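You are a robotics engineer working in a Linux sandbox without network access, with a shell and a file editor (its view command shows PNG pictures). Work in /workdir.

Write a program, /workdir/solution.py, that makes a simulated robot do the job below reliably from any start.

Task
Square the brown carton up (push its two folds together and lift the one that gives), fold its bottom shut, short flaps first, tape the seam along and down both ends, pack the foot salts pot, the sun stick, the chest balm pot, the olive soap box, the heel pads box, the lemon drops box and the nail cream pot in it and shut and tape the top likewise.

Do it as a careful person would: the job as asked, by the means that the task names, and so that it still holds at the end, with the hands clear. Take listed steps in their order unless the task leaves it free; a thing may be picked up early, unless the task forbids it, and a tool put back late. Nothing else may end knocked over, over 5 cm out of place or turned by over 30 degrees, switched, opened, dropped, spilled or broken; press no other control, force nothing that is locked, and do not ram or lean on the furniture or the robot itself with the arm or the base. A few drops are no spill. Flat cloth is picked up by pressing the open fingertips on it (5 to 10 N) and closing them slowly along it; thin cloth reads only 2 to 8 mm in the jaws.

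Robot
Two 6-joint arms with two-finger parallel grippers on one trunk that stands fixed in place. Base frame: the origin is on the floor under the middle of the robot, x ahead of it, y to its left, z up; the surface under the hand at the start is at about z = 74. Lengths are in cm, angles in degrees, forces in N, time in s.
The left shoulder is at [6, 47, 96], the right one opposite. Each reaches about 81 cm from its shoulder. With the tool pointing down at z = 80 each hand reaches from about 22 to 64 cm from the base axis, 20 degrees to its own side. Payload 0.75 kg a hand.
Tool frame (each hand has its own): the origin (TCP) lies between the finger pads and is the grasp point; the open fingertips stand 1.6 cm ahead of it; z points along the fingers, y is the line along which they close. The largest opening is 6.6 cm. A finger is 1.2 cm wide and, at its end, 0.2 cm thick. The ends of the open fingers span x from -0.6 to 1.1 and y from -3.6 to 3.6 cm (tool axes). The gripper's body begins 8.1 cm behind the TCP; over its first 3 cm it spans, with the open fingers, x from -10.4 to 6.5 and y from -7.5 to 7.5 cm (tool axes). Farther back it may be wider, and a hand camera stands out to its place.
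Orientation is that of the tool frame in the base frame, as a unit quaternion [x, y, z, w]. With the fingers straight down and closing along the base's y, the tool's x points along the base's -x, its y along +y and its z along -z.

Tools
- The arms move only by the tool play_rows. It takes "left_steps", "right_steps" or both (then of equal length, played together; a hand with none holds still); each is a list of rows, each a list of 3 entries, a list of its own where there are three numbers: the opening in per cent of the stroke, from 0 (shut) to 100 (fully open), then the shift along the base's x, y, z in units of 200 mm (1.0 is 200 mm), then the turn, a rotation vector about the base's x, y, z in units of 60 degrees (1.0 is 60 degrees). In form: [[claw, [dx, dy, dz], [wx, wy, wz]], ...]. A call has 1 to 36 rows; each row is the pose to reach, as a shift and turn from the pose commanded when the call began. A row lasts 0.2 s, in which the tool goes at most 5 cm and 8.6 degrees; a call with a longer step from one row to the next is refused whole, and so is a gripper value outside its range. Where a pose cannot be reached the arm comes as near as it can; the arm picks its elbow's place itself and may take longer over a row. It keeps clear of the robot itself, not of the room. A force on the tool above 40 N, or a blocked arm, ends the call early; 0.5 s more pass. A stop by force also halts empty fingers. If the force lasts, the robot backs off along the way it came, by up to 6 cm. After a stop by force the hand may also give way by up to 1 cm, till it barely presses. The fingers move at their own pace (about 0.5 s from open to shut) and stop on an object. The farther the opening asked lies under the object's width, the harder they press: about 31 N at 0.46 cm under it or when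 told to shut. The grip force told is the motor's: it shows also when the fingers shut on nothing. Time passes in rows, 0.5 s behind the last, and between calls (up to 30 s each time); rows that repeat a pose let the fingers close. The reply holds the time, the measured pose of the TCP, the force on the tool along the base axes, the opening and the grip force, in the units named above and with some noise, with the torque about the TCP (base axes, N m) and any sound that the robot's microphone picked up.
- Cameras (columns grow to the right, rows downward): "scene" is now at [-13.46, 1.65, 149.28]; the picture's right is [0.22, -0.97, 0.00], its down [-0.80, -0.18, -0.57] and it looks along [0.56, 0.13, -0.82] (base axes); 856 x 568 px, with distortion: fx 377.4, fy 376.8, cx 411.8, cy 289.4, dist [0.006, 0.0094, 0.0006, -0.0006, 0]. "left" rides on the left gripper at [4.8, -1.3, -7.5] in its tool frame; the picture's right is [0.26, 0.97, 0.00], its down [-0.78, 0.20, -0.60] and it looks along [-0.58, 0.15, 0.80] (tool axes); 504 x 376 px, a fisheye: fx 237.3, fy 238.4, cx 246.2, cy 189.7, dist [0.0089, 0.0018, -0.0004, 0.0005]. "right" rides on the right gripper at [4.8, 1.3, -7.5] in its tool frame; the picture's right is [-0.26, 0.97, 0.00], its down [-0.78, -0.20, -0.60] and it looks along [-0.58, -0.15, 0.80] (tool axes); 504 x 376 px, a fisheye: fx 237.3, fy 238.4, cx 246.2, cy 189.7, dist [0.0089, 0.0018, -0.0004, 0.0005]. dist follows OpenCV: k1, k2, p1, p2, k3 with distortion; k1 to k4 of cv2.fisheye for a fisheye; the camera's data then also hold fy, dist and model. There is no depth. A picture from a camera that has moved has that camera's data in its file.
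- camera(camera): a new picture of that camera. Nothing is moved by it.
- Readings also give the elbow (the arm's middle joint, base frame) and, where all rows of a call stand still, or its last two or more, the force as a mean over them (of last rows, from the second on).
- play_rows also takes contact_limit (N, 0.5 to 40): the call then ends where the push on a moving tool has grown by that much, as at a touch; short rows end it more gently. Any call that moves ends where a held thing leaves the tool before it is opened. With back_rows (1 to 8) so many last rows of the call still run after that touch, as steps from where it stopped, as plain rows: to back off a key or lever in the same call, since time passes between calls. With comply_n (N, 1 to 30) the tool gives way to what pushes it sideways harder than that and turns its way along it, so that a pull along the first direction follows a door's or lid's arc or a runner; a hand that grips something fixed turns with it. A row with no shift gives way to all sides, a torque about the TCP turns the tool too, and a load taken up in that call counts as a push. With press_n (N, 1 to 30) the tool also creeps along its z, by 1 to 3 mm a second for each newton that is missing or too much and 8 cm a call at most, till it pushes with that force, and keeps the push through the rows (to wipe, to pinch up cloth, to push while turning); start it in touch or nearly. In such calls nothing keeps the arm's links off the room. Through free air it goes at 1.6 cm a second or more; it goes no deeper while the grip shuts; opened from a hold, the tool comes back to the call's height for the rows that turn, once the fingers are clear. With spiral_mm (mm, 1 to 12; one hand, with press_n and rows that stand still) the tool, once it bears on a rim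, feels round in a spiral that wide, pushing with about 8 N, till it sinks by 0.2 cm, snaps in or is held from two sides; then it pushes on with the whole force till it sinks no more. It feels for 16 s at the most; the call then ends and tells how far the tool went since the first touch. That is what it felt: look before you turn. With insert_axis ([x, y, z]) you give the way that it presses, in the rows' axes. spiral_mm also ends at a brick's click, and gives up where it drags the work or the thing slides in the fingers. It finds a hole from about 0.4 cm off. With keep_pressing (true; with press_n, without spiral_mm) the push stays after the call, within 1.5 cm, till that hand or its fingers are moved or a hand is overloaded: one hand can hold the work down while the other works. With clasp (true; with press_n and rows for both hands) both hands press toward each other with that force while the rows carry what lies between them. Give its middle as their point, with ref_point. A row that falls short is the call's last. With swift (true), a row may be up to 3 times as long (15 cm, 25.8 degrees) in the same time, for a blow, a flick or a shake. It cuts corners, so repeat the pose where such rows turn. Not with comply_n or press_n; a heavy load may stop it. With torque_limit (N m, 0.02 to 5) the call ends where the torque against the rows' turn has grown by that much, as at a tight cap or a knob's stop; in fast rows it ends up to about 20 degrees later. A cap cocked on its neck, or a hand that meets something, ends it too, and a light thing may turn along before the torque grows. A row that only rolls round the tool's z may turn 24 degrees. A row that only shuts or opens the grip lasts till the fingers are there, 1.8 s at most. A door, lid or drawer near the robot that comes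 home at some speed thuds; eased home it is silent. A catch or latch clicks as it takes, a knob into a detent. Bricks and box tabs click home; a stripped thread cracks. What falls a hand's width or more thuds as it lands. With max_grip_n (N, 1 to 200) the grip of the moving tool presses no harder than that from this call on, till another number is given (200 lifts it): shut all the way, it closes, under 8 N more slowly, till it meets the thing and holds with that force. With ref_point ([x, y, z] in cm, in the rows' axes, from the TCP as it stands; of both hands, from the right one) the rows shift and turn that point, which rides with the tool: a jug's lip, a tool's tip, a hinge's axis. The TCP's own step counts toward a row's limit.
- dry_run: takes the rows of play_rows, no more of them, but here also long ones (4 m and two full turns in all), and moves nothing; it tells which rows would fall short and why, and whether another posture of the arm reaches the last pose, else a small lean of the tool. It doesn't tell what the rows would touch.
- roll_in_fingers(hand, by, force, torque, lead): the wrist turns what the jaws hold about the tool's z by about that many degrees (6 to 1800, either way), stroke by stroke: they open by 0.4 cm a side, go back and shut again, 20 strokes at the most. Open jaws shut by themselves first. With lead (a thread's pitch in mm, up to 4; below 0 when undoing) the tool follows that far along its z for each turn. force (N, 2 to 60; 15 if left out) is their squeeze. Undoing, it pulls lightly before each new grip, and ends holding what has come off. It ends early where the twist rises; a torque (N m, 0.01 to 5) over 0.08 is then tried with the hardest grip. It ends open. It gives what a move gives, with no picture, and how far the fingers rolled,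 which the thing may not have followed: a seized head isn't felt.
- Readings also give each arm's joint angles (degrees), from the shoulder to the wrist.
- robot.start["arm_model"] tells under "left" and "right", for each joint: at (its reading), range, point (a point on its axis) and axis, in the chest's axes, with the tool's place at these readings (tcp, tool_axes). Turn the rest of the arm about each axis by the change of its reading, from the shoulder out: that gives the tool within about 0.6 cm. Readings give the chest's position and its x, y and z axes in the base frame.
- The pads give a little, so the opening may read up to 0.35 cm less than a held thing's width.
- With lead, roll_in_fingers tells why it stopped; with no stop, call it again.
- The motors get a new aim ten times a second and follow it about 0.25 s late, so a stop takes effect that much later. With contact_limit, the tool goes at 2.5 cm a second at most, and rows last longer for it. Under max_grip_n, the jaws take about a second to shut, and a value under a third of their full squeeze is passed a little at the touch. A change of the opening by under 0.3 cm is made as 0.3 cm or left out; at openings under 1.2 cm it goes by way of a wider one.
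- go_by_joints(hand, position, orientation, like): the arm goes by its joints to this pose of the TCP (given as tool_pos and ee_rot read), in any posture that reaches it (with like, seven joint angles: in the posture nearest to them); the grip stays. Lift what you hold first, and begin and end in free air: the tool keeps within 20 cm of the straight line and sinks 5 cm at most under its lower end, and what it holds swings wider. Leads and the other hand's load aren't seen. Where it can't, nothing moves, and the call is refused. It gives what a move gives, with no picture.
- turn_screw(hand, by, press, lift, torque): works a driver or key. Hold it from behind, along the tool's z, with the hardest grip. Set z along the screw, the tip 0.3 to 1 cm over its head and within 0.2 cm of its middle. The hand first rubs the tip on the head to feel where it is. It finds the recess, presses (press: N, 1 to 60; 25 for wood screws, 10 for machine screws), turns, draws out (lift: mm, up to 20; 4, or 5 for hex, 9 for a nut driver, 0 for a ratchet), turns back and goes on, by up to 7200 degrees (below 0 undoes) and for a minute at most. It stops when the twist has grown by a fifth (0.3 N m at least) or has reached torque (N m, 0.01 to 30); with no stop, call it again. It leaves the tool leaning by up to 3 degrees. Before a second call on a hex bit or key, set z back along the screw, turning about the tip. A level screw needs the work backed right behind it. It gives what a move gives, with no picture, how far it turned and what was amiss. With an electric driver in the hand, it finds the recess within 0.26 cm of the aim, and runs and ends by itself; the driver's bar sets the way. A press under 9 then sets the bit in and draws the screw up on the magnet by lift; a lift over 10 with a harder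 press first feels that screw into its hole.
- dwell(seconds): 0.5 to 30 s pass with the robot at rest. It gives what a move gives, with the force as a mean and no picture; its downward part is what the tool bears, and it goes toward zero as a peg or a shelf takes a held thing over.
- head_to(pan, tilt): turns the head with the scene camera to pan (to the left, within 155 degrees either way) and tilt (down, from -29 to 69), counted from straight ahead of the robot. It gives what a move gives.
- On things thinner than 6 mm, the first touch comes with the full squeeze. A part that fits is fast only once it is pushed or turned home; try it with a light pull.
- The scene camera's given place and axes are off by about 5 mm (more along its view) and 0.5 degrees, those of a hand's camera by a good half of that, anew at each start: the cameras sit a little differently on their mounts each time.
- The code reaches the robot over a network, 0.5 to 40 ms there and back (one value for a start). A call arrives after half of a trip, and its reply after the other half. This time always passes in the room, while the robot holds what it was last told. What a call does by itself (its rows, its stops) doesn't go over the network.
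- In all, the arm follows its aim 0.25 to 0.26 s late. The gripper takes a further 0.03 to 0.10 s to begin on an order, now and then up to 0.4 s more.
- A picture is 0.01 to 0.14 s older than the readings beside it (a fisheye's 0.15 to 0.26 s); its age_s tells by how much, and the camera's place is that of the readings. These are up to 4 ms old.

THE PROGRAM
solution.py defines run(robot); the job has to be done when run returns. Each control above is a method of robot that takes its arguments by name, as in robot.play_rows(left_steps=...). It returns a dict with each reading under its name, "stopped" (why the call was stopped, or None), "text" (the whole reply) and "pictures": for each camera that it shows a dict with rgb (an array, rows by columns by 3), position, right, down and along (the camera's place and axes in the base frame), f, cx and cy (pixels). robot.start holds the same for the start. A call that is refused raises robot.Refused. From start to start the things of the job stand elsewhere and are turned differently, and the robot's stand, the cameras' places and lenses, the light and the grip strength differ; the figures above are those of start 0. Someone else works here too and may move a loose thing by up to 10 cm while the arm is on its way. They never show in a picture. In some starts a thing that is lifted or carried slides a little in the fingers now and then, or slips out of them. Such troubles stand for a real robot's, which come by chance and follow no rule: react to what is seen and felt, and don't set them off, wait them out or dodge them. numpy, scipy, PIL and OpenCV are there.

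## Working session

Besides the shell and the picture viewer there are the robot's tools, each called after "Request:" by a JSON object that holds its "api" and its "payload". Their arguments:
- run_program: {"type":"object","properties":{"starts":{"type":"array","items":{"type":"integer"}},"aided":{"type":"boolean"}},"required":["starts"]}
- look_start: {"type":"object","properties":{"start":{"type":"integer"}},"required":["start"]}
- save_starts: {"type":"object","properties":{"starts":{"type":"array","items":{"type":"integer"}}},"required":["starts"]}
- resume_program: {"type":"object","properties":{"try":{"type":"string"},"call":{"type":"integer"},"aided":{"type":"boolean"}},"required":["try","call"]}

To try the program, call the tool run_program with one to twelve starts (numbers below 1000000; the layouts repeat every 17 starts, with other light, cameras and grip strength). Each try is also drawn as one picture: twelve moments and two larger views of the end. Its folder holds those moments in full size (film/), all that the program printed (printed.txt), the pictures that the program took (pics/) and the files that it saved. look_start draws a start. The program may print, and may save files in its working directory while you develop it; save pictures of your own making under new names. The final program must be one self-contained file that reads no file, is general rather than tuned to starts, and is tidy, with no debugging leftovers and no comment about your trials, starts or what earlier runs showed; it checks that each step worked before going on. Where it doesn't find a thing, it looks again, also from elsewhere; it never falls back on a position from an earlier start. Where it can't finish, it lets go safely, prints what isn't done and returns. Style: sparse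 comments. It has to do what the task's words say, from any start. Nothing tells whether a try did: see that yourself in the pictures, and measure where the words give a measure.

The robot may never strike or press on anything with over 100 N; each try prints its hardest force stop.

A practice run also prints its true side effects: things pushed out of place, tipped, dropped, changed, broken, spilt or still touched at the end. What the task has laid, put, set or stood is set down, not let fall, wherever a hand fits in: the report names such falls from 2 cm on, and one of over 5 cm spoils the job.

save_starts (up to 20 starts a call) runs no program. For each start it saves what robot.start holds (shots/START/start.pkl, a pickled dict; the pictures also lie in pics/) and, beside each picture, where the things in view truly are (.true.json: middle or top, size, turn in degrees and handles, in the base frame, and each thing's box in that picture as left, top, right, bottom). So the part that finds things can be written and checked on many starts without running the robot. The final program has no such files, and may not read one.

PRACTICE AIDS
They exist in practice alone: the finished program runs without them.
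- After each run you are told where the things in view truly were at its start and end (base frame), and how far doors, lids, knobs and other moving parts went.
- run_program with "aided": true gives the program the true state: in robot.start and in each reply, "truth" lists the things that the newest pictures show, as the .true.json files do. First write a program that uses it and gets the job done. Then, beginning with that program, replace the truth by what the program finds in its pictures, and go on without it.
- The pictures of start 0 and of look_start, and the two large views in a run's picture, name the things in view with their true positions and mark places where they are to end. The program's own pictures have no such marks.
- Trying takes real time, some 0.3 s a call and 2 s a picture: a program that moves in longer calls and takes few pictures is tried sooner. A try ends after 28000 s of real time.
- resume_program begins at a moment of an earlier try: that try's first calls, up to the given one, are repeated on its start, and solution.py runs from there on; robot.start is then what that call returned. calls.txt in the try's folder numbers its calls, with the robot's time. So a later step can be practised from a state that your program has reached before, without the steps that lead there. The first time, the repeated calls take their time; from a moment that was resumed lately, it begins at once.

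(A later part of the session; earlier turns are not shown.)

View /workdir/v/a.png

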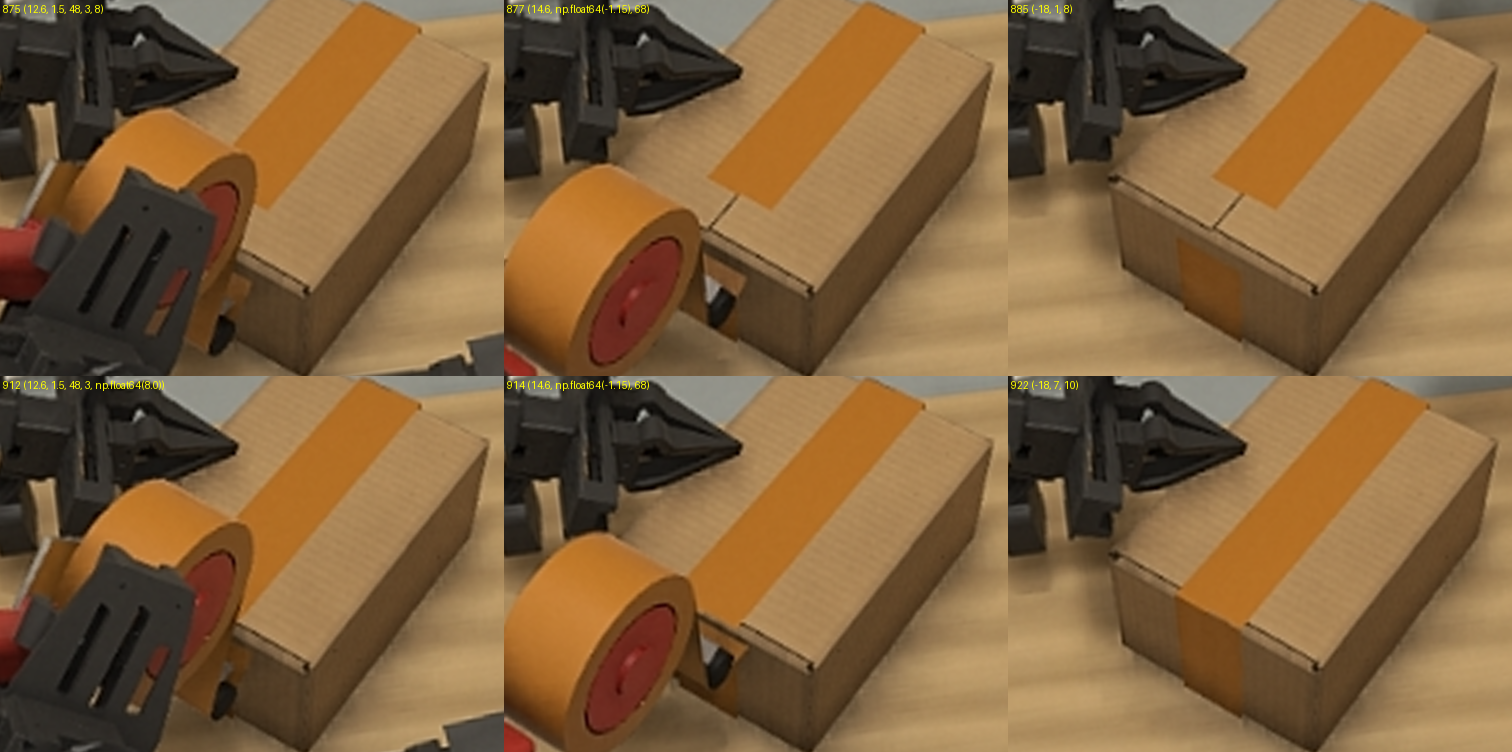

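```bash
cd /workdir && diff solution.py old/solution_167.py; grep -c "#D\|say(\|pickle\|open(" solution.py; grep -n "open(" solution.py | head -3; python -c "import solution"; cp solution.py old/solution_170.py; cp -r src old/src_170; pkill -f t103.py
```

```text
1043c1043
<     def holds(self, pitches):
---
>     def holds(self):
1046c1046
<         for pitch, depth, past in itertools.product(pitches, {1.2, 2, min(3, reach)}, (1, .3)):
---
>         for pitch, depth, past in itertools.product(range(-180, 180, 15), {1.2, 2, min(3, reach)}, (1, .3)):
1583c1583
<     def picks(self, item, arm, swing, pitches=range(-180, 180, 15)):
---
>     def picks(self, item, arm, swing):
1586c1586
<         for pitch, worth, holds in item.holds(pitches):
---
>         for pitch, worth, holds in item.holds():
1624,1629d1623
<     def handy(self, item, arm):
<         """Whether the next step can be taken with an item: to stand it up, to hand it over or to pack it."""
<         if item.tilt > 1:
<             return bool(self.picks(item, arm, 0, (45, -45, 135, -135)))
<         return item.centre[1] > 20 or self.packing_hold(item) is not None
< 
1631c1625
<         """Stands the item at one of an arm's stands, handily if it can; else puts it by to take it anew."""
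---
>         """Stands the item at one of an arm's stands, handy for packing if it can; else puts it by to take it anew."""
1646,1647c1640,1641
<                         moves.append(Move(worth - 1.5 * (not self.handy(item.held(put, hold), arm)), arm, hold, put,
<                                           7, swing))
---
>                         handy = quarter % 180 or place[1] > 20 or self.packing_hold(item.held(put, hold))
>                         moves.append(Move(worth - 1.5 * (not handy), arm, hold, put, 7, swing))
2223,2224c2217
< ALONG_THE_TOP = ((2, 1.8, 33, 3, 8), (5, 1.7, 35, 3, 8), (7, 1.7, 36, 3, 8), (9, 1.6, 40, 3, 8),
<                  (10.5, 1.6, 43.5, 3, 8), (11.5, 1.5, 45.5, 3, 8), (12.6, 1.5, 48, 3, 8))
---
> ALONG_THE_TOP = ((7, 1.7, 36, 3, 8), (12.6, 1.5, 48, 3, 8))
2582c2575
<         heard.append([sound for *rest, down in ALONG_THE_TOP for sound in self.roll([(*rest, down + harder)])])
---
>         heard.append(self.roll([(*rest, down + harder) for *rest, down in ALONG_THE_TOP]))
2619c2612
<             if not tries_left or len(self.strips) > 6:
---
>             if not tries_left:
0
```

Request:
{"api": "run_program", "payload": {"starts": [109,110,111,112,113,114,115,116,117,118,120,125]}}

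```text
start 109: the program ran to its end; ended at 1382 s after 833 calls; force stops 0; side effects: none; picture: runs/170_start109/film.png
truly, at the start (base frame, cm): foot salts pot middle [47.0, 15.7, 78.6], turned 97.0 degrees; brown carton inside top [35.9, 0.4, 82.7], turned -88.0 degrees; sun stick middle [70.4, -29.2, 77.9], turned 131.0 degrees; chest balm pot middle [48.6, 28.5, 77.0], turned 85.0 degrees; olive soap box middle [33.9, 24.2, 78.6], turned -146.0 degrees; heel pads box middle [47.6, -27.4, 78.4], turned -174.0 degrees; lemon drops box middle [32.7, -30.1, 77.9], turned 178.0 degrees; nail cream pot middle [41.8, 26.6, 77.4], turned -167.0 degrees; brown carton back bottom flap middle [32.0, -14.7, 76.0], turned to 0.0 degrees (shut 90.0, open 0.0); brown carton back wall middle [40.9, -14.4, 76.0], turned to 178.0 degrees (shut 90.0, open 0.0); packing board middle [40.7, -6.9, 74.4], turned -88.0 degrees; brown carton front bottom flap middle [31.5, 0.3, 75.1], turned to 0.0 degrees (shut 90.0, open 0.0); brown carton left bottom flap middle [31.8, 3.8, 75.7], turned to 0.0 degrees (shut 90.0, open 0.0); brown carton left wall middle [40.3, 4.1, 75.7], turned to 2.0 degrees (shut 90.0, open 0.0); brown carton back top flap middle [49.8, -14.1, 76.0], turned to 0.0 degrees (shut 90.0, open 0.0); brown carton front top flap middle [49.3, 0.9, 75.1], turned to 0.0 degrees (shut 90.0, open 0.0)
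truly, at the end (base frame, cm): brown carton middle [47.0, -5.8, 80.1], turned -44.0 degrees; red tape gun middle [42.7, -46.2, 77.8], turned 0.0 degrees; brown carton back top flap middle [39.2, -14.2, 85.2], turned to 90.2 degrees (shut 90.0, open 0.0); brown carton back wall middle [36.5, -17.0, 80.1], turned to 91.1 degrees (shut 90.0, open 0.0); brown carton front top flap middle [44.4, -8.5, 85.2], turned to 90.2 degrees (shut 90.0, open 0.0); brown carton left top flap middle [36.5, -6.2, 84.8], turned to 89.9 degrees (shut 90.0, open 0.0)
truly, parts that move: brown carton back bottom flap turns from 90 (shut) to 0 (open) degrees: 0 at the start, -17.6 to 90.3 on the way, 90.1 at the end; brown carton back wall turns from 90 (shut) to 0 (open) degrees: 178 at the start, 45 to 178 on the way, 91.1 at the end; brown carton front bottom flap turns from 90 (shut) to 0 (open) degrees: 0 at the start, -23.3 to 90.3 on the way, 90 at the end; brown carton left bottom flap turns from 90 (shut) to 0 (open) degrees: 0 at the start, 0 to 111.5 on the way, 89.8 at the end; brown carton left wall turns from 90 (shut) to 0 (open) degrees: 2 at the start, 2 to 97.1 on the way, 88.9 at the end; brown carton back top flap turns from 90 (shut) to 0 (open) degrees: 0 at the start, -101.8 to 90.3 on the way, 90.2 at the end; brown carton front top flap turns from 90 (shut) to 0 (open) degrees: 0 at the start, -89.6 to 90.3 on the way, 90.2 at the end; brown carton left top flap turns from 90 (shut) to 0 (open) degrees: 0 at the start, 0 to 101.7 on the way, 89.9 at the end
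Once more: the chest balm pot is not where it was.
The carton is packed, shut and taped.

start 110: the program ran to its end; ended at 1455 s after 888 calls; force stops 0; side effects: none; picture: runs/170_start110/film.png
truly, at the start (base frame, cm): foot salts pot middle [64.7, 23.3, 77.7], turned 23.0 degrees; brown carton inside top [36.6, 6.1, 82.7], turned -89.0 degrees; sun stick middle [55.3, -23.6, 78.8], turned -44.0 degrees; chest balm pot middle [57.1, 0.1, 77.0], turned -83.0 degrees; olive soap box middle [39.2, 20.6, 78.6], turned -152.0 degrees; heel pads box middle [66.7, -36.7, 77.5], turned 65.0 degrees; lemon drops box middle [29.4, -25.5, 77.9], turned 26.0 degrees; nail cream pot middle [37.3, 30.8, 77.4], turned 126.0 degrees; brown carton back bottom flap middle [32.5, -9.0, 76.0], turned to 0.0 degrees (shut 90.0, open 0.0); brown carton left bottom flap middle [32.5, 9.5, 75.7], turned to 0.0 degrees (shut 90.0, open 0.0); brown carton front bottom flap middle [32.2, 6.0, 75.1], turned to 0.0 degrees (shut 90.0, open 0.0); brown carton back wall middle [41.3, -8.8, 76.0], turned to 178.0 degrees (shut 90.0, open 0.0); brown carton left wall middle [41.0, 9.7, 75.7], turned to 2.0 degrees (shut 90.0, open 0.0); packing board middle [41.2, -1.3, 74.4], turned -89.0 degrees; brown carton left top flap middle [49.5, 9.8, 75.7], turned to 0.0 degrees (shut 90.0, open 0.0); brown carton back top flap middle [50.2, -8.7, 76.0], turned to 0.0 degrees (shut 90.0, open 0.0)
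truly, at the end (base frame, cm): brown carton middle [46.3, -6.6, 80.1], turned -46.0 degrees; red tape gun middle [42.6, -40.5, 77.8], turned 1.0 degrees; brown carton back top flap middle [37.9, -14.6, 85.2], turned to 90.2 degrees (shut 90.0, open 0.0); brown carton right top flap middle [45.9, -17.2, 84.8], turned to 89.9 degrees (shut 90.0, open 0.0); brown carton back wall middle [35.2, -17.3, 80.1], turned to 89.2 degrees (shut 90.0, open 0.0); brown carton front top flap middle [43.6, -9.3, 85.2], turned to 90.2 degrees (shut 90.0, open 0.0); brown carton left top flap middle [35.5, -6.7, 84.8], turned to 89.9 degrees (shut 90.0, open 0.0)
truly, parts that move: brown carton back bottom flap turns from 90 (shut) to 0 (open) degrees: 0 at the start, -20.4 to 90.3 on the way, 90 at the end; brown carton left bottom flap turns from 90 (shut) to 0 (open) degrees: 0 at the start, 0 to 111.7 on the way, 89.8 at the end; brown carton front bottom flap turns from 90 (shut) to 0 (open) degrees: 0 at the start, -21.4 to 90.3 on the way, 90 at the end; brown carton back wall turns from 90 (shut) to 0 (open) degrees: 178 at the start, 45.1 to 178 on the way, 89.2 at the end; brown carton left wall turns from 90 (shut) to 0 (open) degrees: 2 at the start, 2 to 96.2 on the way, 90.8 at the end; brown carton left top flap turns from 90 (shut) to 0 (open) degrees: 0 at the start, 0 to 101.8 on the way, 89.9 at the end; brown carton back top flap turns from 90 (shut) to 0 (open) degrees: 0 at the start, -99.3 to 90.3 on the way, 90.2 at the end; brown carton front top flap turns from 90 (shut) to 0 (open) degrees: 0 at the start, -87.4 to 90.3 on the way, 90.2 at the end
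Once more: the lemon drops box is not where it was.
Once more: the olive soap box slipped.
The carton is packed, shut and taped.

start 111: the program ran to its end; ended at 1321 s after 783 calls; force stops 0; side effects: none; picture: runs/170_start111/film.png
truly, at the start (base frame, cm): foot salts pot middle [65.2, 18.2, 76.2], turned -88.0 degrees; brown carton inside top [37.9, 2.1, 82.7], turned -89.0 degrees; sun stick middle [66.9, -30.4, 75.8], turned -87.0 degrees; chest balm pot middle [59.3, 0.0, 77.0], turned -126.0 degrees; olive soap box middle [35.3, 18.3, 78.6], turned 94.0 degrees; heel pads box middle [48.5, -30.9, 78.4], turned -76.0 degrees; lemon drops box middle [40.1, -29.5, 77.9], turned -6.0 degrees; nail cream pot middle [30.6, 30.1, 77.4], turned -136.0 degrees; brown carton left bottom flap middle [33.9, 5.5, 75.7], turned to 0.0 degrees (shut 90.0, open 0.0); brown carton left wall middle [42.3, 5.7, 75.7], turned to 2.0 degrees (shut 90.0, open 0.0); brown carton front bottom flap middle [33.5, 2.0, 75.1], turned to 0.0 degrees (shut 90.0, open 0.0); brown carton back bottom flap middle [33.7, -13.0, 76.0], turned to 0.0 degrees (shut 90.0, open 0.0); brown carton left top flap middle [50.8, 5.8, 75.7], turned to 0.0 degrees (shut 90.0, open 0.0); brown carton back wall middle [42.6, -12.8, 76.0], turned to 178.0 degrees (shut 90.0, open 0.0); brown carton front top flap middle [51.3, 2.3, 75.1], turned to 0.0 degrees (shut 90.0, open 0.0); packing board middle [42.5, -5.3, 74.4], turned -89.0 degrees
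truly, at the end (base frame, cm): brown carton middle [47.1, -5.6, 80.1], turned -44.0 degrees; red tape gun middle [42.9, -44.5, 77.8], turned 0.0 degrees; brown carton back top flap middle [39.0, -13.9, 85.2], turned to 90.2 degrees (shut 90.0, open 0.0); brown carton back wall middle [36.3, -16.6, 80.1], turned to 89.5 degrees (shut 90.0, open 0.0); brown carton right top flap middle [47.0, -16.2, 84.8], turned to 89.9 degrees (shut 90.0, open 0.0); brown carton front top flap middle [44.5, -8.4, 85.2], turned to 90.2 degrees (shut 90.0, open 0.0); brown carton left top flap middle [36.4, -6.0, 84.8], turned to 89.9 degrees (shut 90.0, open 0.0)
truly, parts that move: brown carton left bottom flap turns from 90 (shut) to 0 (open) degrees: 0 at the start, 0 to 111.8 on the way, 89.8 at the end; brown carton left wall turns from 90 (shut) to 0 (open) degrees: 2 at the start, 2 to 96.4 on the way, 90.5 at the end; brown carton front bottom flap turns from 90 (shut) to 0 (open) degrees: 0 at the start, -2.2 to 90.3 on the way, 90 at the end; brown carton back bottom flap turns from 90 (shut) to 0 (open) degrees: 0 at the start, -7.9 to 90.4 on the way, 90.1 at the end; brown carton left top flap turns from 90 (shut) to 0 (open) degrees: 0 at the start, 0 to 101.7 on the way, 89.9 at the end; brown carton back wall turns from 90 (shut) to 0 (open) degrees: 178 at the start, 45 to 178 on the way, 89.5 at the end; brown carton front top flap turns from 90 (shut) to 0 (open) degrees: 0 at the start, -87.6 to 90.4 on the way, 90.2 at the end; brown carton back top flap turns from 90 (shut) to 0 (open) degrees: 0 at the start, -100.1 to 90.3 on the way, 90.2 at the end
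The carton is packed, shut and taped.

start 112: the program ran to its end; ended at 1319 s after 787 calls; force stops 0; side effects: none; picture: runs/170_start112/film.png
truly, at the start (base frame, cm): brown carton middle [41.1, 8.6, 75.1], turned -89.0 degrees; foot salts pot middle [70.1, 21.8, 77.7], turned 72.0 degrees; brown carton inside top [36.7, 8.5, 82.7], turned -89.0 degrees; sun stick middle [51.7, -22.4, 78.8], turned -165.0 degrees; chest balm pot middle [47.2, 36.0, 77.0], turned 31.0 degrees; olive soap box middle [34.9, 35.7, 78.6], turned -119.0 degrees; heel pads box middle [61.7, -5.1, 76.3], turned -89.0 degrees; lemon drops box middle [29.6, -26.9, 77.9], turned 7.0 degrees; nail cream pot middle [39.9, 23.8, 77.4], turned -113.0 degrees; brown carton back bottom flap middle [32.6, -6.6, 76.0], turned to 0.0 degrees (shut 90.0, open 0.0); brown carton back wall middle [41.5, -6.4, 76.0], turned to 178.0 degrees (shut 90.0, open 0.0); packing board middle [41.3, 1.1, 74.4], turned -89.0 degrees; brown carton back top flap middle [50.4, -6.2, 76.0], turned to 0.0 degrees (shut 90.0, open 0.0); brown carton front bottom flap middle [32.2, 8.4, 75.1], turned to 0.0 degrees (shut 90.0, open 0.0); brown carton left wall middle [41.0, 12.1, 75.7], turned to 2.0 degrees (shut 90.0, open 0.0); brown carton left bottom flap middle [32.5, 11.9, 75.7], turned to 0.0 degrees (shut 90.0, open 0.0)
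truly, at the end (base frame, cm): brown carton middle [45.9, -6.8, 80.1], turned -46.0 degrees; red tape gun middle [41.9, -37.8, 77.8], turned 1.0 degrees; brown carton back top flap middle [37.8, -15.1, 85.2], turned to 90.2 degrees (shut 90.0, open 0.0); brown carton right top flap middle [45.5, -17.7, 84.8], turned to 89.9 degrees (shut 90.0, open 0.0); brown carton back wall middle [35.1, -17.7, 80.1], turned to 91.6 degrees (shut 90.0, open 0.0); brown carton front top flap middle [43.2, -9.5, 85.2], turned to 90.3 degrees (shut 90.0, open 0.0); brown carton left top flap middle [35.5, -6.9, 84.8], turned to 89.9 degrees (shut 90.0, open 0.0)
truly, parts that move: brown carton back bottom flap turns from 90 (shut) to 0 (open) degrees: 0 at the start, 0 to 90.1 on the way, 90.1 at the end; brown carton back wall turns from 90 (shut) to 0 (open) degrees: 178 at the start, 91.5 to 178 on the way, 91.6 at the end; brown carton back top flap turns from 90 (shut) to 0 (open) degrees: 0 at the start, -50.4 to 90.3 on the way, 90.2 at the end; brown carton front bottom flap turns from 90 (shut) to 0 (open) degrees: 0 at the start, 0 to 90.1 on the way, 90 at the end; brown carton left wall turns from 90 (shut) to 0 (open) degrees: 2 at the start, 2 to 88.5 on the way, 88.4 at the end; brown carton left bottom flap turns from 90 (shut) to 0 (open) degrees: 0 at the start, 0 to 89.8 on the way, 89.8 at the end; brown carton left top flap turns from 90 (shut) to 0 (open) degrees: 0 at the start, 0 to 101.7 on the way, 89.9 at the end; brown carton front top flap turns from 90 (shut) to 0 (open) degrees: 0 at the start, -44 to 90.3 on the way, 90.3 at the end
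Once more: the heel pads box is not where it was.
The carton is packed, shut and taped.

start 113: the program ran to its end; ended at 1321 s after 799 calls; force stops 0; side effects: none; picture: runs/170_start113/film.png
truly, at the start (base frame, cm): brown carton middle [36.0, 4.5, 75.1], turned -89.0 degrees; foot salts pot middle [65.3, 24.2, 77.7], turned -146.0 degrees; brown carton inside top [31.6, 4.3, 82.7], turned -89.0 degrees; sun stick middle [45.9, -26.5, 78.8], turned 3.0 degrees; chest balm pot middle [41.8, 32.9, 77.0], turned -137.0 degrees; olive soap box middle [30.7, 31.7, 78.6], turned 161.0 degrees; heel pads box middle [59.6, -22.9, 75.4], turned 88.0 degrees; lemon drops box middle [26.0, -27.9, 77.9], turned -58.0 degrees; nail cream pot middle [36.2, 21.4, 77.4], turned -169.0 degrees; brown carton back wall middle [36.4, -10.5, 76.0], turned to 178.0 degrees (shut 90.0, open 0.0); brown carton back bottom flap middle [27.5, -10.7, 76.0], turned to 0.0 degrees (shut 90.0, open 0.0); packing board middle [36.2, -3.0, 74.4], turned -89.0 degrees; brown carton back top flap middle [45.3, -10.3, 76.0], turned to 0.0 degrees (shut 90.0, open 0.0); brown carton left wall middle [35.9, 8.0, 75.7], turned to 2.0 degrees (shut 90.0, open 0.0); brown carton left top flap middle [44.4, 8.2, 75.7], turned to 0.0 degrees (shut 90.0, open 0.0); brown carton front bottom flap middle [27.1, 4.2, 75.1], turned to 0.0 degrees (shut 90.0, open 0.0)
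truly, at the end (base frame, cm): brown carton middle [47.8, -6.3, 80.1], turned -46.0 degrees; red tape gun middle [36.7, -42.1, 77.8], turned 0.0 degrees; brown carton back top flap middle [39.5, -14.4, 85.2], turned to 90.2 degrees (shut 90.0, open 0.0); brown carton right top flap middle [47.4, -16.9, 84.8], turned to 90.0 degrees (shut 90.0, open 0.0); brown carton back wall middle [36.8, -17.0, 80.1], turned to 90.2 degrees (shut 90.0, open 0.0); brown carton front top flap middle [45.0, -8.9, 85.2], turned to 90.3 degrees (shut 90.0, open 0.0); brown carton left top flap middle [37.1, -6.4, 84.8], turned to 89.9 degrees (shut 90.0, open 0.0)
truly, parts that move: brown carton back wall turns from 90 (shut) to 0 (open) degrees: 178 at the start, 45 to 178 on the way, 90.2 at the end; brown carton back bottom flap turns from 90 (shut) to 0 (open) degrees: 0 at the start, -8 to 90.3 on the way, 90.1 at the end; brown carton back top flap turns from 90 (shut) to 0 (open) degrees: 0 at the start, -98.9 to 90.3 on the way, 90.2 at the end; brown carton left wall turns from 90 (shut) to 0 (open) degrees: 2 at the start, 2 to 96.6 on the way, 89.8 at the end; brown carton left top flap turns from 90 (shut) to 0 (open) degrees: 0 at the start, 0 to 101.7 on the way, 89.9 at the end; brown carton front bottom flap turns from 90 (shut) to 0 (open) degrees: 0 at the start, -2.1 to 90.3 on the way, 90 at the end; brown carton front top flap turns from 90 (shut) to 0 (open) degrees: 0 at the start, -92.2 to 90.3 on the way, 90.3 at the end; brown carton left bottom flap turns from 90 (shut) to 0 (open) degrees: 0 at the start, 0 to 111.8 on the way, 89.8 at the end
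Once more: the chest balm pot is not where it was.
The carton is packed, shut and taped.

start 114: the program ran to its end; ended at 1319 s after 780 calls; force stops 0; side effects: none; picture: runs/170_start114/film.png
truly, at the start (base frame, cm): foot salts pot middle [45.0, 29.9, 78.6], turned -25.0 degrees; brown carton inside top [32.0, 4.0, 82.7], turned -89.0 degrees; sun stick middle [47.2, -26.2, 78.8], turned 165.0 degrees; chest balm pot middle [52.6, 4.8, 77.0], turned -6.0 degrees; olive soap box middle [31.5, 29.5, 78.6], turned 118.0 degrees; heel pads box middle [41.0, -27.1, 78.4], turned -112.0 degrees; lemon drops box middle [32.2, -28.3, 77.9], turned -3.0 degrees; nail cream pot middle [31.4, 19.5, 77.4], turned 164.0 degrees; brown carton back bottom flap middle [28.0, -11.1, 76.0], turned to 0.0 degrees (shut 90.0, open 0.0); brown carton back wall middle [36.8, -10.9, 76.0], turned to 178.0 degrees (shut 90.0, open 0.0); brown carton back top flap middle [45.7, -10.7, 76.0], turned to 0.0 degrees (shut 90.0, open 0.0); packing board middle [36.7, -3.4, 74.4], turned -89.0 degrees; brown carton front bottom flap middle [27.6, 3.9, 75.1], turned to 0.0 degrees (shut 90.0, open 0.0); brown carton left bottom flap middle [27.9, 7.4, 75.7], turned to 0.0 degrees (shut 90.0, open 0.0); brown carton left wall middle [36.4, 7.6, 75.7], turned to 2.0 degrees (shut 90.0, open 0.0); brown carton front top flap middle [45.4, 4.3, 75.1], turned to 0.0 degrees (shut 90.0, open 0.0)
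truly, at the end (base frame, cm): brown carton middle [46.4, -5.5, 80.1], turned -44.0 degrees; red tape gun middle [37.3, -42.5, 77.8], turned 1.0 degrees; brown carton back top flap middle [38.8, -14.1, 85.2], turned to 90.2 degrees (shut 90.0, open 0.0); brown carton back wall middle [36.1, -16.9, 80.1], turned to 92.1 degrees (shut 90.0, open 0.0); brown carton front top flap middle [43.7, -8.2, 85.2], turned to 90.3 degrees (shut 90.0, open 0.0); brown carton left top flap middle [36.0, -6.0, 84.8], turned to 89.9 degrees (shut 90.0, open 0.0)
truly, parts that move: brown carton back bottom flap turns from 90 (shut) to 0 (open) degrees: 0 at the start, -1.4 to 90.3 on the way, 90.1 at the end; brown carton back wall turns from 90 (shut) to 0 (open) degrees: 178 at the start, 45.2 to 178 on the way, 92.1 at the end; brown carton back top flap turns from 90 (shut) to 0 (open) degrees: 0 at the start, -99.5 to 90.3 on the way, 90.2 at the end; brown carton front bottom flap turns from 90 (shut) to 0 (open) degrees: 0 at the start, -2.9 to 90.3 on the way, 90 at the end; brown carton left bottom flap turns from 90 (shut) to 0 (open) degrees: 0 at the start, 0 to 111.8 on the way, 89.8 at the end; brown carton left wall turns from 90 (shut) to 0 (open) degrees: 2 at the start, 2 to 134.8 on the way, 87.9 at the end; brown carton front top flap turns from 90 (shut) to 0 (open) degrees: 0 at the start, -85.3 to 90.3 on the way, 90.3 at the end; brown carton left top flap turns from 90 (shut) to 0 (open) degrees: 0 at the start, 0 to 101.7 on the way, 89.9 at the end
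Once more: the foot salts pot is not where it was.
The carton is packed, shut and taped.

start 115: the program ran to its end; ended at 1321 s after 805 calls; force stops 0; side effects: none; picture: runs/170_start115/film.png
truly, at the start (base frame, cm): foot salts pot middle [48.1, 21.2, 78.6], turned -136.0 degrees; brown carton inside top [32.7, 5.1, 82.7], turned -90.0 degrees; sun stick middle [57.5, -7.2, 76.8], turned -108.0 degrees; chest balm pot middle [47.1, 31.7, 77.0], turned -175.0 degrees; olive soap box middle [39.3, 19.7, 78.6], turned 123.0 degrees; heel pads box middle [68.1, -26.4, 77.5], turned -40.0 degrees; lemon drops box middle [30.7, -26.7, 77.9], turned -137.0 degrees; nail cream pot middle [27.2, 28.2, 77.4], turned 122.0 degrees; brown carton back wall middle [37.0, -9.9, 76.0], turned to 178.0 degrees (shut 90.0, open 0.0); brown carton back bottom flap middle [28.1, -9.8, 76.0], turned to 0.0 degrees (shut 90.0, open 0.0); packing board middle [37.1, -2.4, 74.4], turned -90.0 degrees; brown carton back top flap middle [45.9, -9.9, 76.0], turned to 0.0 degrees (shut 90.0, open 0.0); brown carton front bottom flap middle [28.3, 5.2, 75.1], turned to 0.0 degrees (shut 90.0, open 0.0); brown carton left wall middle [37.2, 8.6, 75.7], turned to 2.0 degrees (shut 90.0, open 0.0); brown carton left bottom flap middle [28.7, 8.7, 75.7], turned to 0.0 degrees (shut 90.0, open 0.0); brown carton front top flap middle [46.0, 5.0, 75.1], turned to 0.0 degrees (shut 90.0, open 0.0)
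truly, at the end (base frame, cm): brown carton middle [46.5, -7.6, 80.1], turned -47.0 degrees; red tape gun middle [37.1, -41.6, 77.8], turned -1.0 degrees; brown carton back top flap middle [38.2, -15.6, 85.2], turned to 90.2 degrees (shut 90.0, open 0.0); brown carton right top flap middle [46.0, -18.3, 84.8], turned to 90.0 degrees (shut 90.0, open 0.0); brown carton back wall middle [35.4, -18.2, 80.1], turned to 90.4 degrees (shut 90.0, open 0.0); brown carton front top flap middle [43.7, -10.2, 85.2], turned to 90.3 degrees (shut 90.0, open 0.0); brown carton left top flap middle [35.9, -7.5, 84.8], turned to 90.0 degrees (shut 90.0, open 0.0)
truly, parts that move: brown carton back wall turns from 90 (shut) to 0 (open) degrees: 178 at the start, 45 to 178 on the way, 90.4 at the end; brown carton back bottom flap turns from 90 (shut) to 0 (open) degrees: 0 at the start, -8.4 to 90.3 on the way, 90.1 at the end; brown carton back top flap turns from 90 (shut) to 0 (open) degrees: 0 at the start, -101.2 to 90.3 on the way, 90.2 at the end; brown carton front bottom flap turns from 90 (shut) to 0 (open) degrees: 0 at the start, -2.4 to 90.3 on the way, 90 at the end; brown carton left wall turns from 90 (shut) to 0 (open) degrees: 2 at the start, 2 to 96 on the way, 89.6 at the end; brown carton left bottom flap turns from 90 (shut) to 0 (open) degrees: 0 at the start, 0 to 111.7 on the way, 89.8 at the end; brown carton front top flap turns from 90 (shut) to 0 (open) degrees: 0 at the start, -84.8 to 90.3 on the way, 90.3 at the end; brown carton left top flap turns from 90 (shut) to 0 (open) degrees: 0 at the start, 0 to 101.7 on the way, 90 at the end
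The carton is packed, shut and taped.

start 116: the program ran to its end; ended at 1436 s after 864 calls; force stops 0; side effects: none; picture: runs/170_start116/film.png
truly, at the start (base frame, cm): foot salts pot middle [66.0, 24.2, 76.3], turned -97.0 degrees; brown carton inside top [38.0, 1.0, 82.7], turned -90.0 degrees; sun stick middle [62.6, -26.8, 77.9], turned -169.0 degrees; chest balm pot middle [54.2, 29.3, 77.0], turned 79.0 degrees; olive soap box middle [43.5, 15.7, 78.6], turned 162.0 degrees; heel pads box middle [56.0, -32.5, 78.4], turned -180.0 degrees; lemon drops box middle [40.5, -30.8, 77.9], turned 2.0 degrees; nail cream pot middle [31.6, 23.2, 77.4], turned -135.0 degrees; brown carton back bottom flap middle [33.6, -14.0, 76.0], turned to 0.0 degrees (shut 90.0, open 0.0); brown carton back wall middle [42.5, -14.0, 76.0], turned to 178.0 degrees (shut 90.0, open 0.0); brown carton back top flap middle [51.4, -14.0, 76.0], turned to 0.0 degrees (shut 90.0, open 0.0); packing board middle [42.5, -6.5, 74.4], turned -90.0 degrees; brown carton left bottom flap middle [34.0, 4.5, 75.7], turned to 0.0 degrees (shut 90.0, open 0.0); brown carton front bottom flap middle [33.6, 1.0, 75.1], turned to 0.0 degrees (shut 90.0, open 0.0); brown carton left wall middle [42.5, 4.5, 75.7], turned to 2.0 degrees (shut 90.0, open 0.0); brown carton front top flap middle [51.4, 1.0, 75.1], turned to 0.0 degrees (shut 90.0, open 0.0)
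truly, at the end (base frame, cm): brown carton middle [46.5, -6.3, 80.1], turned -46.0 degrees; red tape gun middle [42.9, -45.7, 77.8], turned -1.0 degrees; brown carton back top flap middle [38.2, -14.4, 85.2], turned to 90.2 degrees (shut 90.0, open 0.0); brown carton back wall middle [35.5, -17.1, 80.1], turned to 90.6 degrees (shut 90.0, open 0.0); brown carton front top flap middle [43.7, -9.0, 85.2], turned to 90.2 degrees (shut 90.0, open 0.0); brown carton left top flap middle [35.9, -6.4, 84.8], turned to 89.9 degrees (shut 90.0, open 0.0)
truly, parts that move: brown carton back bottom flap turns from 90 (shut) to 0 (open) degrees: 0 at the start, -7.1 to 90.4 on the way, 90.1 at the end; brown carton back wall turns from 90 (shut) to 0 (open) degrees: 178 at the start, 45 to 178 on the way, 90.6 at the end; brown carton back top flap turns from 90 (shut) to 0 (open) degrees: 0 at the start, -99.4 to 90.3 on the way, 90.2 at the end; brown carton left bottom flap turns from 90 (shut) to 0 (open) degrees: 0 at the start, 0 to 111.9 on the way, 89.8 at the end; brown carton front bottom flap turns from 90 (shut) to 0 (open) degrees: 0 at the start, -2.5 to 90.3 on the way, 90 at the end; brown carton left wall turns from 90 (shut) to 0 (open) degrees: 2 at the start, 2 to 95.7 on the way, 89.4 at the end; brown carton front top flap turns from 90 (shut) to 0 (open) degrees: 0 at the start, -91.5 to 90.3 on the way, 90.2 at the end; brown carton left top flap turns from 90 (shut) to 0 (open) degrees: 0 at the start, 0 to 101.7 on the way, 89.9 at the end
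Once more: the foot salts pot slipped.
The carton is packed, shut and taped.

start 117: the program ran to its end; ended at 1266 s after 777 calls; force stops 0; side effects: none; picture: runs/170_start117/film.png
truly, at the start (base frame, cm): foot salts pot middle [58.1, 13.4, 78.6], turned 45.0 degrees; brown carton inside top [37.1, 8.5, 82.7], turned -87.0 degrees; sun stick middle [54.0, -19.0, 78.8], turned -73.0 degrees; chest balm pot middle [56.1, 28.3, 77.0], turned 117.0 degrees; olive soap box middle [32.4, 35.1, 78.6], turned -33.0 degrees; heel pads box middle [50.7, -25.6, 78.4], turned -128.0 degrees; lemon drops box middle [30.8, -24.6, 77.9], turned 125.0 degrees; nail cream pot middle [37.9, 29.1, 77.4], turned -82.0 degrees; brown carton back bottom flap middle [33.4, -6.7, 76.0], turned to 0.0 degrees (shut 90.0, open 0.0); brown carton back wall middle [42.3, -6.2, 76.0], turned to 178.0 degrees (shut 90.0, open 0.0); packing board middle [41.9, 1.3, 74.4], turned -87.0 degrees; brown carton front bottom flap middle [32.7, 8.3, 75.1], turned to 0.0 degrees (shut 90.0, open 0.0); brown carton back top flap middle [51.2, -5.7, 76.0], turned to 0.0 degrees (shut 90.0, open 0.0); brown carton left bottom flap middle [32.9, 11.8, 75.7], turned to 0.0 degrees (shut 90.0, open 0.0); brown carton left wall middle [41.3, 12.3, 75.7], turned to 2.0 degrees (shut 90.0, open 0.0); brown carton front top flap middle [50.4, 9.2, 75.1], turned to 0.0 degrees (shut 90.0, open 0.0)
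truly, at the end (base frame, cm): brown carton middle [46.8, -6.1, 80.1], turned -45.0 degrees; red tape gun middle [44.5, -37.7, 77.8], turned 2.0 degrees; brown carton back top flap middle [38.7, -14.4, 85.2], turned to 90.2 degrees (shut 90.0, open 0.0); brown carton right top flap middle [46.5, -16.9, 84.8], turned to 89.9 degrees (shut 90.0, open 0.0); brown carton back wall middle [36.0, -17.1, 80.1], turned to 91.0 degrees (shut 90.0, open 0.0); brown carton front top flap middle [44.0, -8.8, 85.2], turned to 90.2 degrees (shut 90.0, open 0.0); brown carton left top flap middle [36.2, -6.3, 84.8], turned to 89.9 degrees (shut 90.0, open 0.0)
truly, parts that move: brown carton back bottom flap turns from 90 (shut) to 0 (open) degrees: 0 at the start, -15.6 to 90.3 on the way, 90.1 at the end; brown carton back wall turns from 90 (shut) to 0 (open) degrees: 178 at the start, 45.7 to 178 on the way, 91 at the end; brown carton front bottom flap turns from 90 (shut) to 0 (open) degrees: 0 at the start, -17.2 to 90.3 on the way, 90 at the end; brown carton back top flap turns from 90 (shut) to 0 (open) degrees: 0 at the start, -99.8 to 90.3 on the way, 90.2 at the end; brown carton left bottom flap turns from 90 (shut) to 0 (open) degrees: 0 at the start, 0 to 111.7 on the way, 89.8 at the end; brown carton left wall turns from 90 (shut) to 0 (open) degrees: 2 at the start, 2 to 134.3 on the way, 89 at the end; brown carton front top flap turns from 90 (shut) to 0 (open) degrees: 0 at the start, -86.6 to 90.3 on the way, 90.2 at the end; brown carton left top flap turns from 90 (shut) to 0 (open) degrees: 0 at the start, 0 to 101.7 on the way, 89.9 at the end
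The carton is packed, shut and taped.

start 118: the program ran to its end; ended at 1325 s after 810 calls; force stops 0; side effects: none; picture: runs/170_start118/film.png
truly, at the start (base frame, cm): foot salts pot middle [64.9, 20.9, 76.2], turned 83.0 degrees; brown carton inside top [38.0, 1.0, 82.7], turned -90.0 degrees; sun stick middle [65.3, -14.8, 75.7], turned -92.0 degrees; chest balm pot middle [59.3, -4.7, 77.0], turned -84.0 degrees; olive soap box middle [44.5, 25.8, 78.6], turned -173.0 degrees; heel pads box middle [53.6, -30.3, 78.4], turned 52.0 degrees; lemon drops box middle [30.8, -34.2, 77.9], turned 11.0 degrees; nail cream pot middle [35.2, 22.0, 77.4], turned 6.0 degrees; brown carton back bottom flap middle [33.6, -14.0, 76.0], turned to 0.0 degrees (shut 90.0, open 0.0); brown carton back wall middle [42.5, -14.0, 76.0], turned to 178.0 degrees (shut 90.0, open 0.0); packing board middle [42.5, -6.5, 74.4], turned -90.0 degrees; brown carton front bottom flap middle [33.6, 1.0, 75.1], turned to 0.0 degrees (shut 90.0, open 0.0); brown carton left bottom flap middle [34.0, 4.5, 75.7], turned to 0.0 degrees (shut 90.0, open 0.0); brown carton back top flap middle [51.4, -14.0, 76.0], turned to 0.0 degrees (shut 90.0, open 0.0); brown carton left wall middle [42.5, 4.5, 75.7], turned to 2.0 degrees (shut 90.0, open 0.0); brown carton front top flap middle [51.4, 1.0, 75.1], turned to 0.0 degrees (shut 90.0, open 0.0)
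truly, at the end (base frame, cm): brown carton middle [46.7, -6.3, 80.1], turned -46.0 degrees; red tape gun middle [42.7, -46.1, 77.8], turned -2.0 degrees; brown carton back top flap middle [38.4, -14.4, 85.2], turned to 90.1 degrees (shut 90.0, open 0.0); brown carton back wall middle [35.7, -17.0, 80.1], turned to 89.8 degrees (shut 90.0, open 0.0); brown carton front top flap middle [44.0, -9.0, 85.2], turned to 90.2 degrees (shut 90.0, open 0.0); brown carton left top flap middle [36.0, -6.4, 84.8], turned to 89.9 degrees (shut 90.0, open 0.0)
truly, parts that move: brown carton back bottom flap turns from 90 (shut) to 0 (open) degrees: 0 at the start, -17.1 to 90.3 on the way, 90.1 at the end; brown carton back wall turns from 90 (shut) to 0 (open) degrees: 178 at the start, 45 to 178 on the way, 89.8 at the end; brown carton front bottom flap turns from 90 (shut) to 0 (open) degrees: 0 at the start, -24.9 to 90.3 on the way, 90 at the end; brown carton left bottom flap turns from 90 (shut) to 0 (open) degrees: 0 at the start, 0 to 111.8 on the way, 89.8 at the end; brown carton back top flap turns from 90 (shut) to 0 (open) degrees: 0 at the start, -99 to 90.2 on the way, 90.1 at the end; brown carton left wall turns from 90 (shut) to 0 (open) degrees: 2 at the start, 2 to 97.4 on the way, 90.2 at the end; brown carton front top flap turns from 90 (shut) to 0 (open) degrees: 0 at the start, -90 to 90.4 on the way, 90.2 at the end; brown carton left top flap turns from 90 (shut) to 0 (open) degrees: 0 at the start, 0 to 101.8 on the way, 89.9 at the end
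The carton is packed, shut and taped.

start 120: the program ran to its end; ended at 1256 s after 768 calls; force stops 0; side effects: none; picture: runs/170_start120/film.png
truly, at the start (base frame, cm): foot salts pot middle [54.0, 7.9, 78.6], turned 25.0 degrees; brown carton inside top [33.0, 6.0, 82.7], turned -90.0 degrees; sun stick middle [52.0, -22.6, 78.8], turned -163.0 degrees; chest balm pot middle [62.3, 28.5, 76.1], turned -100.0 degrees; olive soap box middle [37.2, 33.1, 78.6], turned 13.0 degrees; heel pads box middle [65.8, -28.4, 77.5], turned 111.0 degrees; lemon drops box middle [29.6, -23.6, 77.9], turned 28.0 degrees; nail cream pot middle [40.5, 25.3, 77.4], turned 8.0 degrees; brown carton back wall middle [37.5, -9.0, 76.0], turned to 178.0 degrees (shut 90.0, open 0.0); brown carton back bottom flap middle [28.6, -9.0, 76.0], turned to 0.0 degrees (shut 90.0, open 0.0); packing board middle [37.5, -1.5, 74.4], turned -90.0 degrees; brown carton back top flap middle [46.4, -9.0, 76.0], turned to 0.0 degrees (shut 90.0, open 0.0); brown carton left wall middle [37.5, 9.5, 75.7], turned to 2.0 degrees (shut 90.0, open 0.0); brown carton left bottom flap middle [29.0, 9.5, 75.7], turned to 0.0 degrees (shut 90.0, open 0.0); brown carton front bottom flap middle [28.6, 6.0, 75.1], turned to 0.0 degrees (shut 90.0, open 0.0); brown carton left top flap middle [46.0, 9.5, 75.7], turned to 0.0 degrees (shut 90.0, open 0.0)
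truly, at the end (base frame, cm): brown carton middle [46.5, -5.9, 80.1], turned -45.0 degrees; red tape gun middle [37.1, -40.8, 77.8], turned 0.0 degrees; brown carton back top flap middle [38.7, -14.5, 85.2], turned to 90.2 degrees (shut 90.0, open 0.0); brown carton right top flap middle [46.3, -16.8, 84.8], turned to 89.9 degrees (shut 90.0, open 0.0); brown carton back wall middle [36.0, -17.2, 80.1], turned to 92.0 degrees (shut 90.0, open 0.0); brown carton right wall middle [49.1, -19.5, 80.1], turned to 88.0 degrees (shut 90.0, open 0.0); brown carton front top flap middle [43.8, -8.6, 85.2], turned to 90.3 degrees (shut 90.0, open 0.0); brown carton left top flap middle [36.1, -6.3, 84.8], turned to 89.9 degrees (shut 90.0, open 0.0)
truly, parts that move: brown carton back wall turns from 90 (shut) to 0 (open) degrees: 178 at the start, 45 to 178 on the way, 92 at the end; brown carton back bottom flap turns from 90 (shut) to 0 (open) degrees: 0 at the start, -7.1 to 90.4 on the way, 90.1 at the end; brown carton back top flap turns from 90 (shut) to 0 (open) degrees: 0 at the start, -99.2 to 90.3 on the way, 90.2 at the end; brown carton left wall turns from 90 (shut) to 0 (open) degrees: 2 at the start, 2 to 95.7 on the way, 88 at the end; brown carton left bottom flap turns from 90 (shut) to 0 (open) degrees: 0 at the start, 0 to 111.7 on the way, 89.8 at the end; brown carton front bottom flap turns from 90 (shut) to 0 (open) degrees: 0 at the start, -2.2 to 90.3 on the way, 90 at the end; brown carton left top flap turns from 90 (shut) to 0 (open) degrees: 0 at the start, 0 to 101.7 on the way, 89.9 at the end; brown carton front top flap turns from 90 (shut) to 0 (open) degrees: 0 at the start, -86.1 to 90.3 on the way, 90.3 at the end
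The carton is packed, shut and taped.

start 125: the program ran to its end; ended at 1316 s after 797 calls; force stops 0; side effects: none; picture: runs/170_start125/film.png
truly, at the start (base frame, cm): foot salts pot middle [55.7, 22.8, 78.6], turned -135.0 degrees; brown carton inside top [37.0, 7.1, 82.7], turned -89.0 degrees; sun stick middle [65.7, -12.4, 75.7], turned 92.0 degrees; chest balm pot middle [57.7, 14.1, 77.0], turned -12.0 degrees; olive soap box middle [43.5, 30.0, 78.6], turned 65.0 degrees; heel pads box middle [46.1, -26.4, 78.4], turned -89.0 degrees; lemon drops box middle [39.4, -24.2, 77.9], turned 48.0 degrees; nail cream pot middle [30.6, 22.7, 77.4], turned -53.0 degrees; brown carton back bottom flap middle [32.9, -8.0, 76.0], turned to 0.0 degrees (shut 90.0, open 0.0); brown carton back wall middle [41.8, -7.8, 76.0], turned to 178.0 degrees (shut 90.0, open 0.0); packing board middle [41.6, -0.3, 74.4], turned -89.0 degrees; brown carton back top flap middle [50.7, -7.6, 76.0], turned to 0.0 degrees (shut 90.0, open 0.0); brown carton front bottom flap middle [32.6, 7.0, 75.1], turned to 0.0 degrees (shut 90.0, open 0.0); brown carton left bottom flap middle [32.9, 10.6, 75.7], turned to 0.0 degrees (shut 90.0, open 0.0); brown carton left wall middle [41.4, 10.7, 75.7], turned to 2.0 degrees (shut 90.0, open 0.0); brown carton front top flap middle [50.4, 7.4, 75.1], turned to 0.0 degrees (shut 90.0, open 0.0)
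truly, at the end (base frame, cm): brown carton middle [47.4, -5.0, 80.1], turned -45.0 degrees; red tape gun middle [43.0, -39.4, 77.8], turned 0.0 degrees; brown carton back top flap middle [39.2, -13.1, 85.2], turned to 90.2 degrees (shut 90.0, open 0.0); brown carton right top flap middle [47.1, -15.6, 84.8], turned to 89.9 degrees (shut 90.0, open 0.0); brown carton back wall middle [36.5, -15.8, 80.1], turned to 90.2 degrees (shut 90.0, open 0.0); brown carton front top flap middle [44.7, -7.7, 85.2], turned to 90.2 degrees (shut 90.0, open 0.0); brown carton left top flap middle [36.8, -5.2, 84.8], turned to 89.9 degrees (shut 90.0, open 0.0)
truly, parts that move: brown carton back bottom flap turns from 90 (shut) to 0 (open) degrees: 0 at the start, -8.1 to 90.3 on the way, 90.1 at the end; brown carton back wall turns from 90 (shut) to 0 (open) degrees: 178 at the start, 45 to 178 on the way, 90.2 at the end; brown carton back top flap turns from 90 (shut) to 0 (open) degrees: 0 at the start, -96.6 to 90.3 on the way, 90.2 at the end; brown carton front bottom flap turns from 90 (shut) to 0 (open) degrees: 0 at the start, -2.8 to 90.3 on the way, 90 at the end; brown carton left bottom flap turns from 90 (shut) to 0 (open) degrees: 0 at the start, 0 to 111.7 on the way, 89.8 at the end; brown carton left wall turns from 90 (shut) to 0 (open) degrees: 2 at the start, 2 to 95.9 on the way, 89.8 at the end; brown carton front top flap turns from 90 (shut) to 0 (open) degrees: 0 at the start, -92.4 to 90.3 on the way, 90.2 at the end; brown carton left top flap turns from 90 (shut) to 0 (open) degrees: 0 at the start, 0 to 101.7 on the way, 89.9 at the end
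Once more: the right arm finds no way to [ 45. -53.  87.].
The carton is packed, shut and taped.
```

```bash
cd /workdir && cmp solution.py old/solution_170.py && echo same; python fin.py 170 109 110 111 112 113 114 && cp v/a.png v/fin_a.png && python fin.py 170 115 116 117 118 120 125 && cp v/a.png v/fin_b.png; ls -la v/fin_*.png
```

```text
same
-rw-r--r-- 1 agent agent 3429848 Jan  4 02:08 v/fin_a.png
-rw-r--r-- 1 agent agent 3511272 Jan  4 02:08 v/fin_b.png
```

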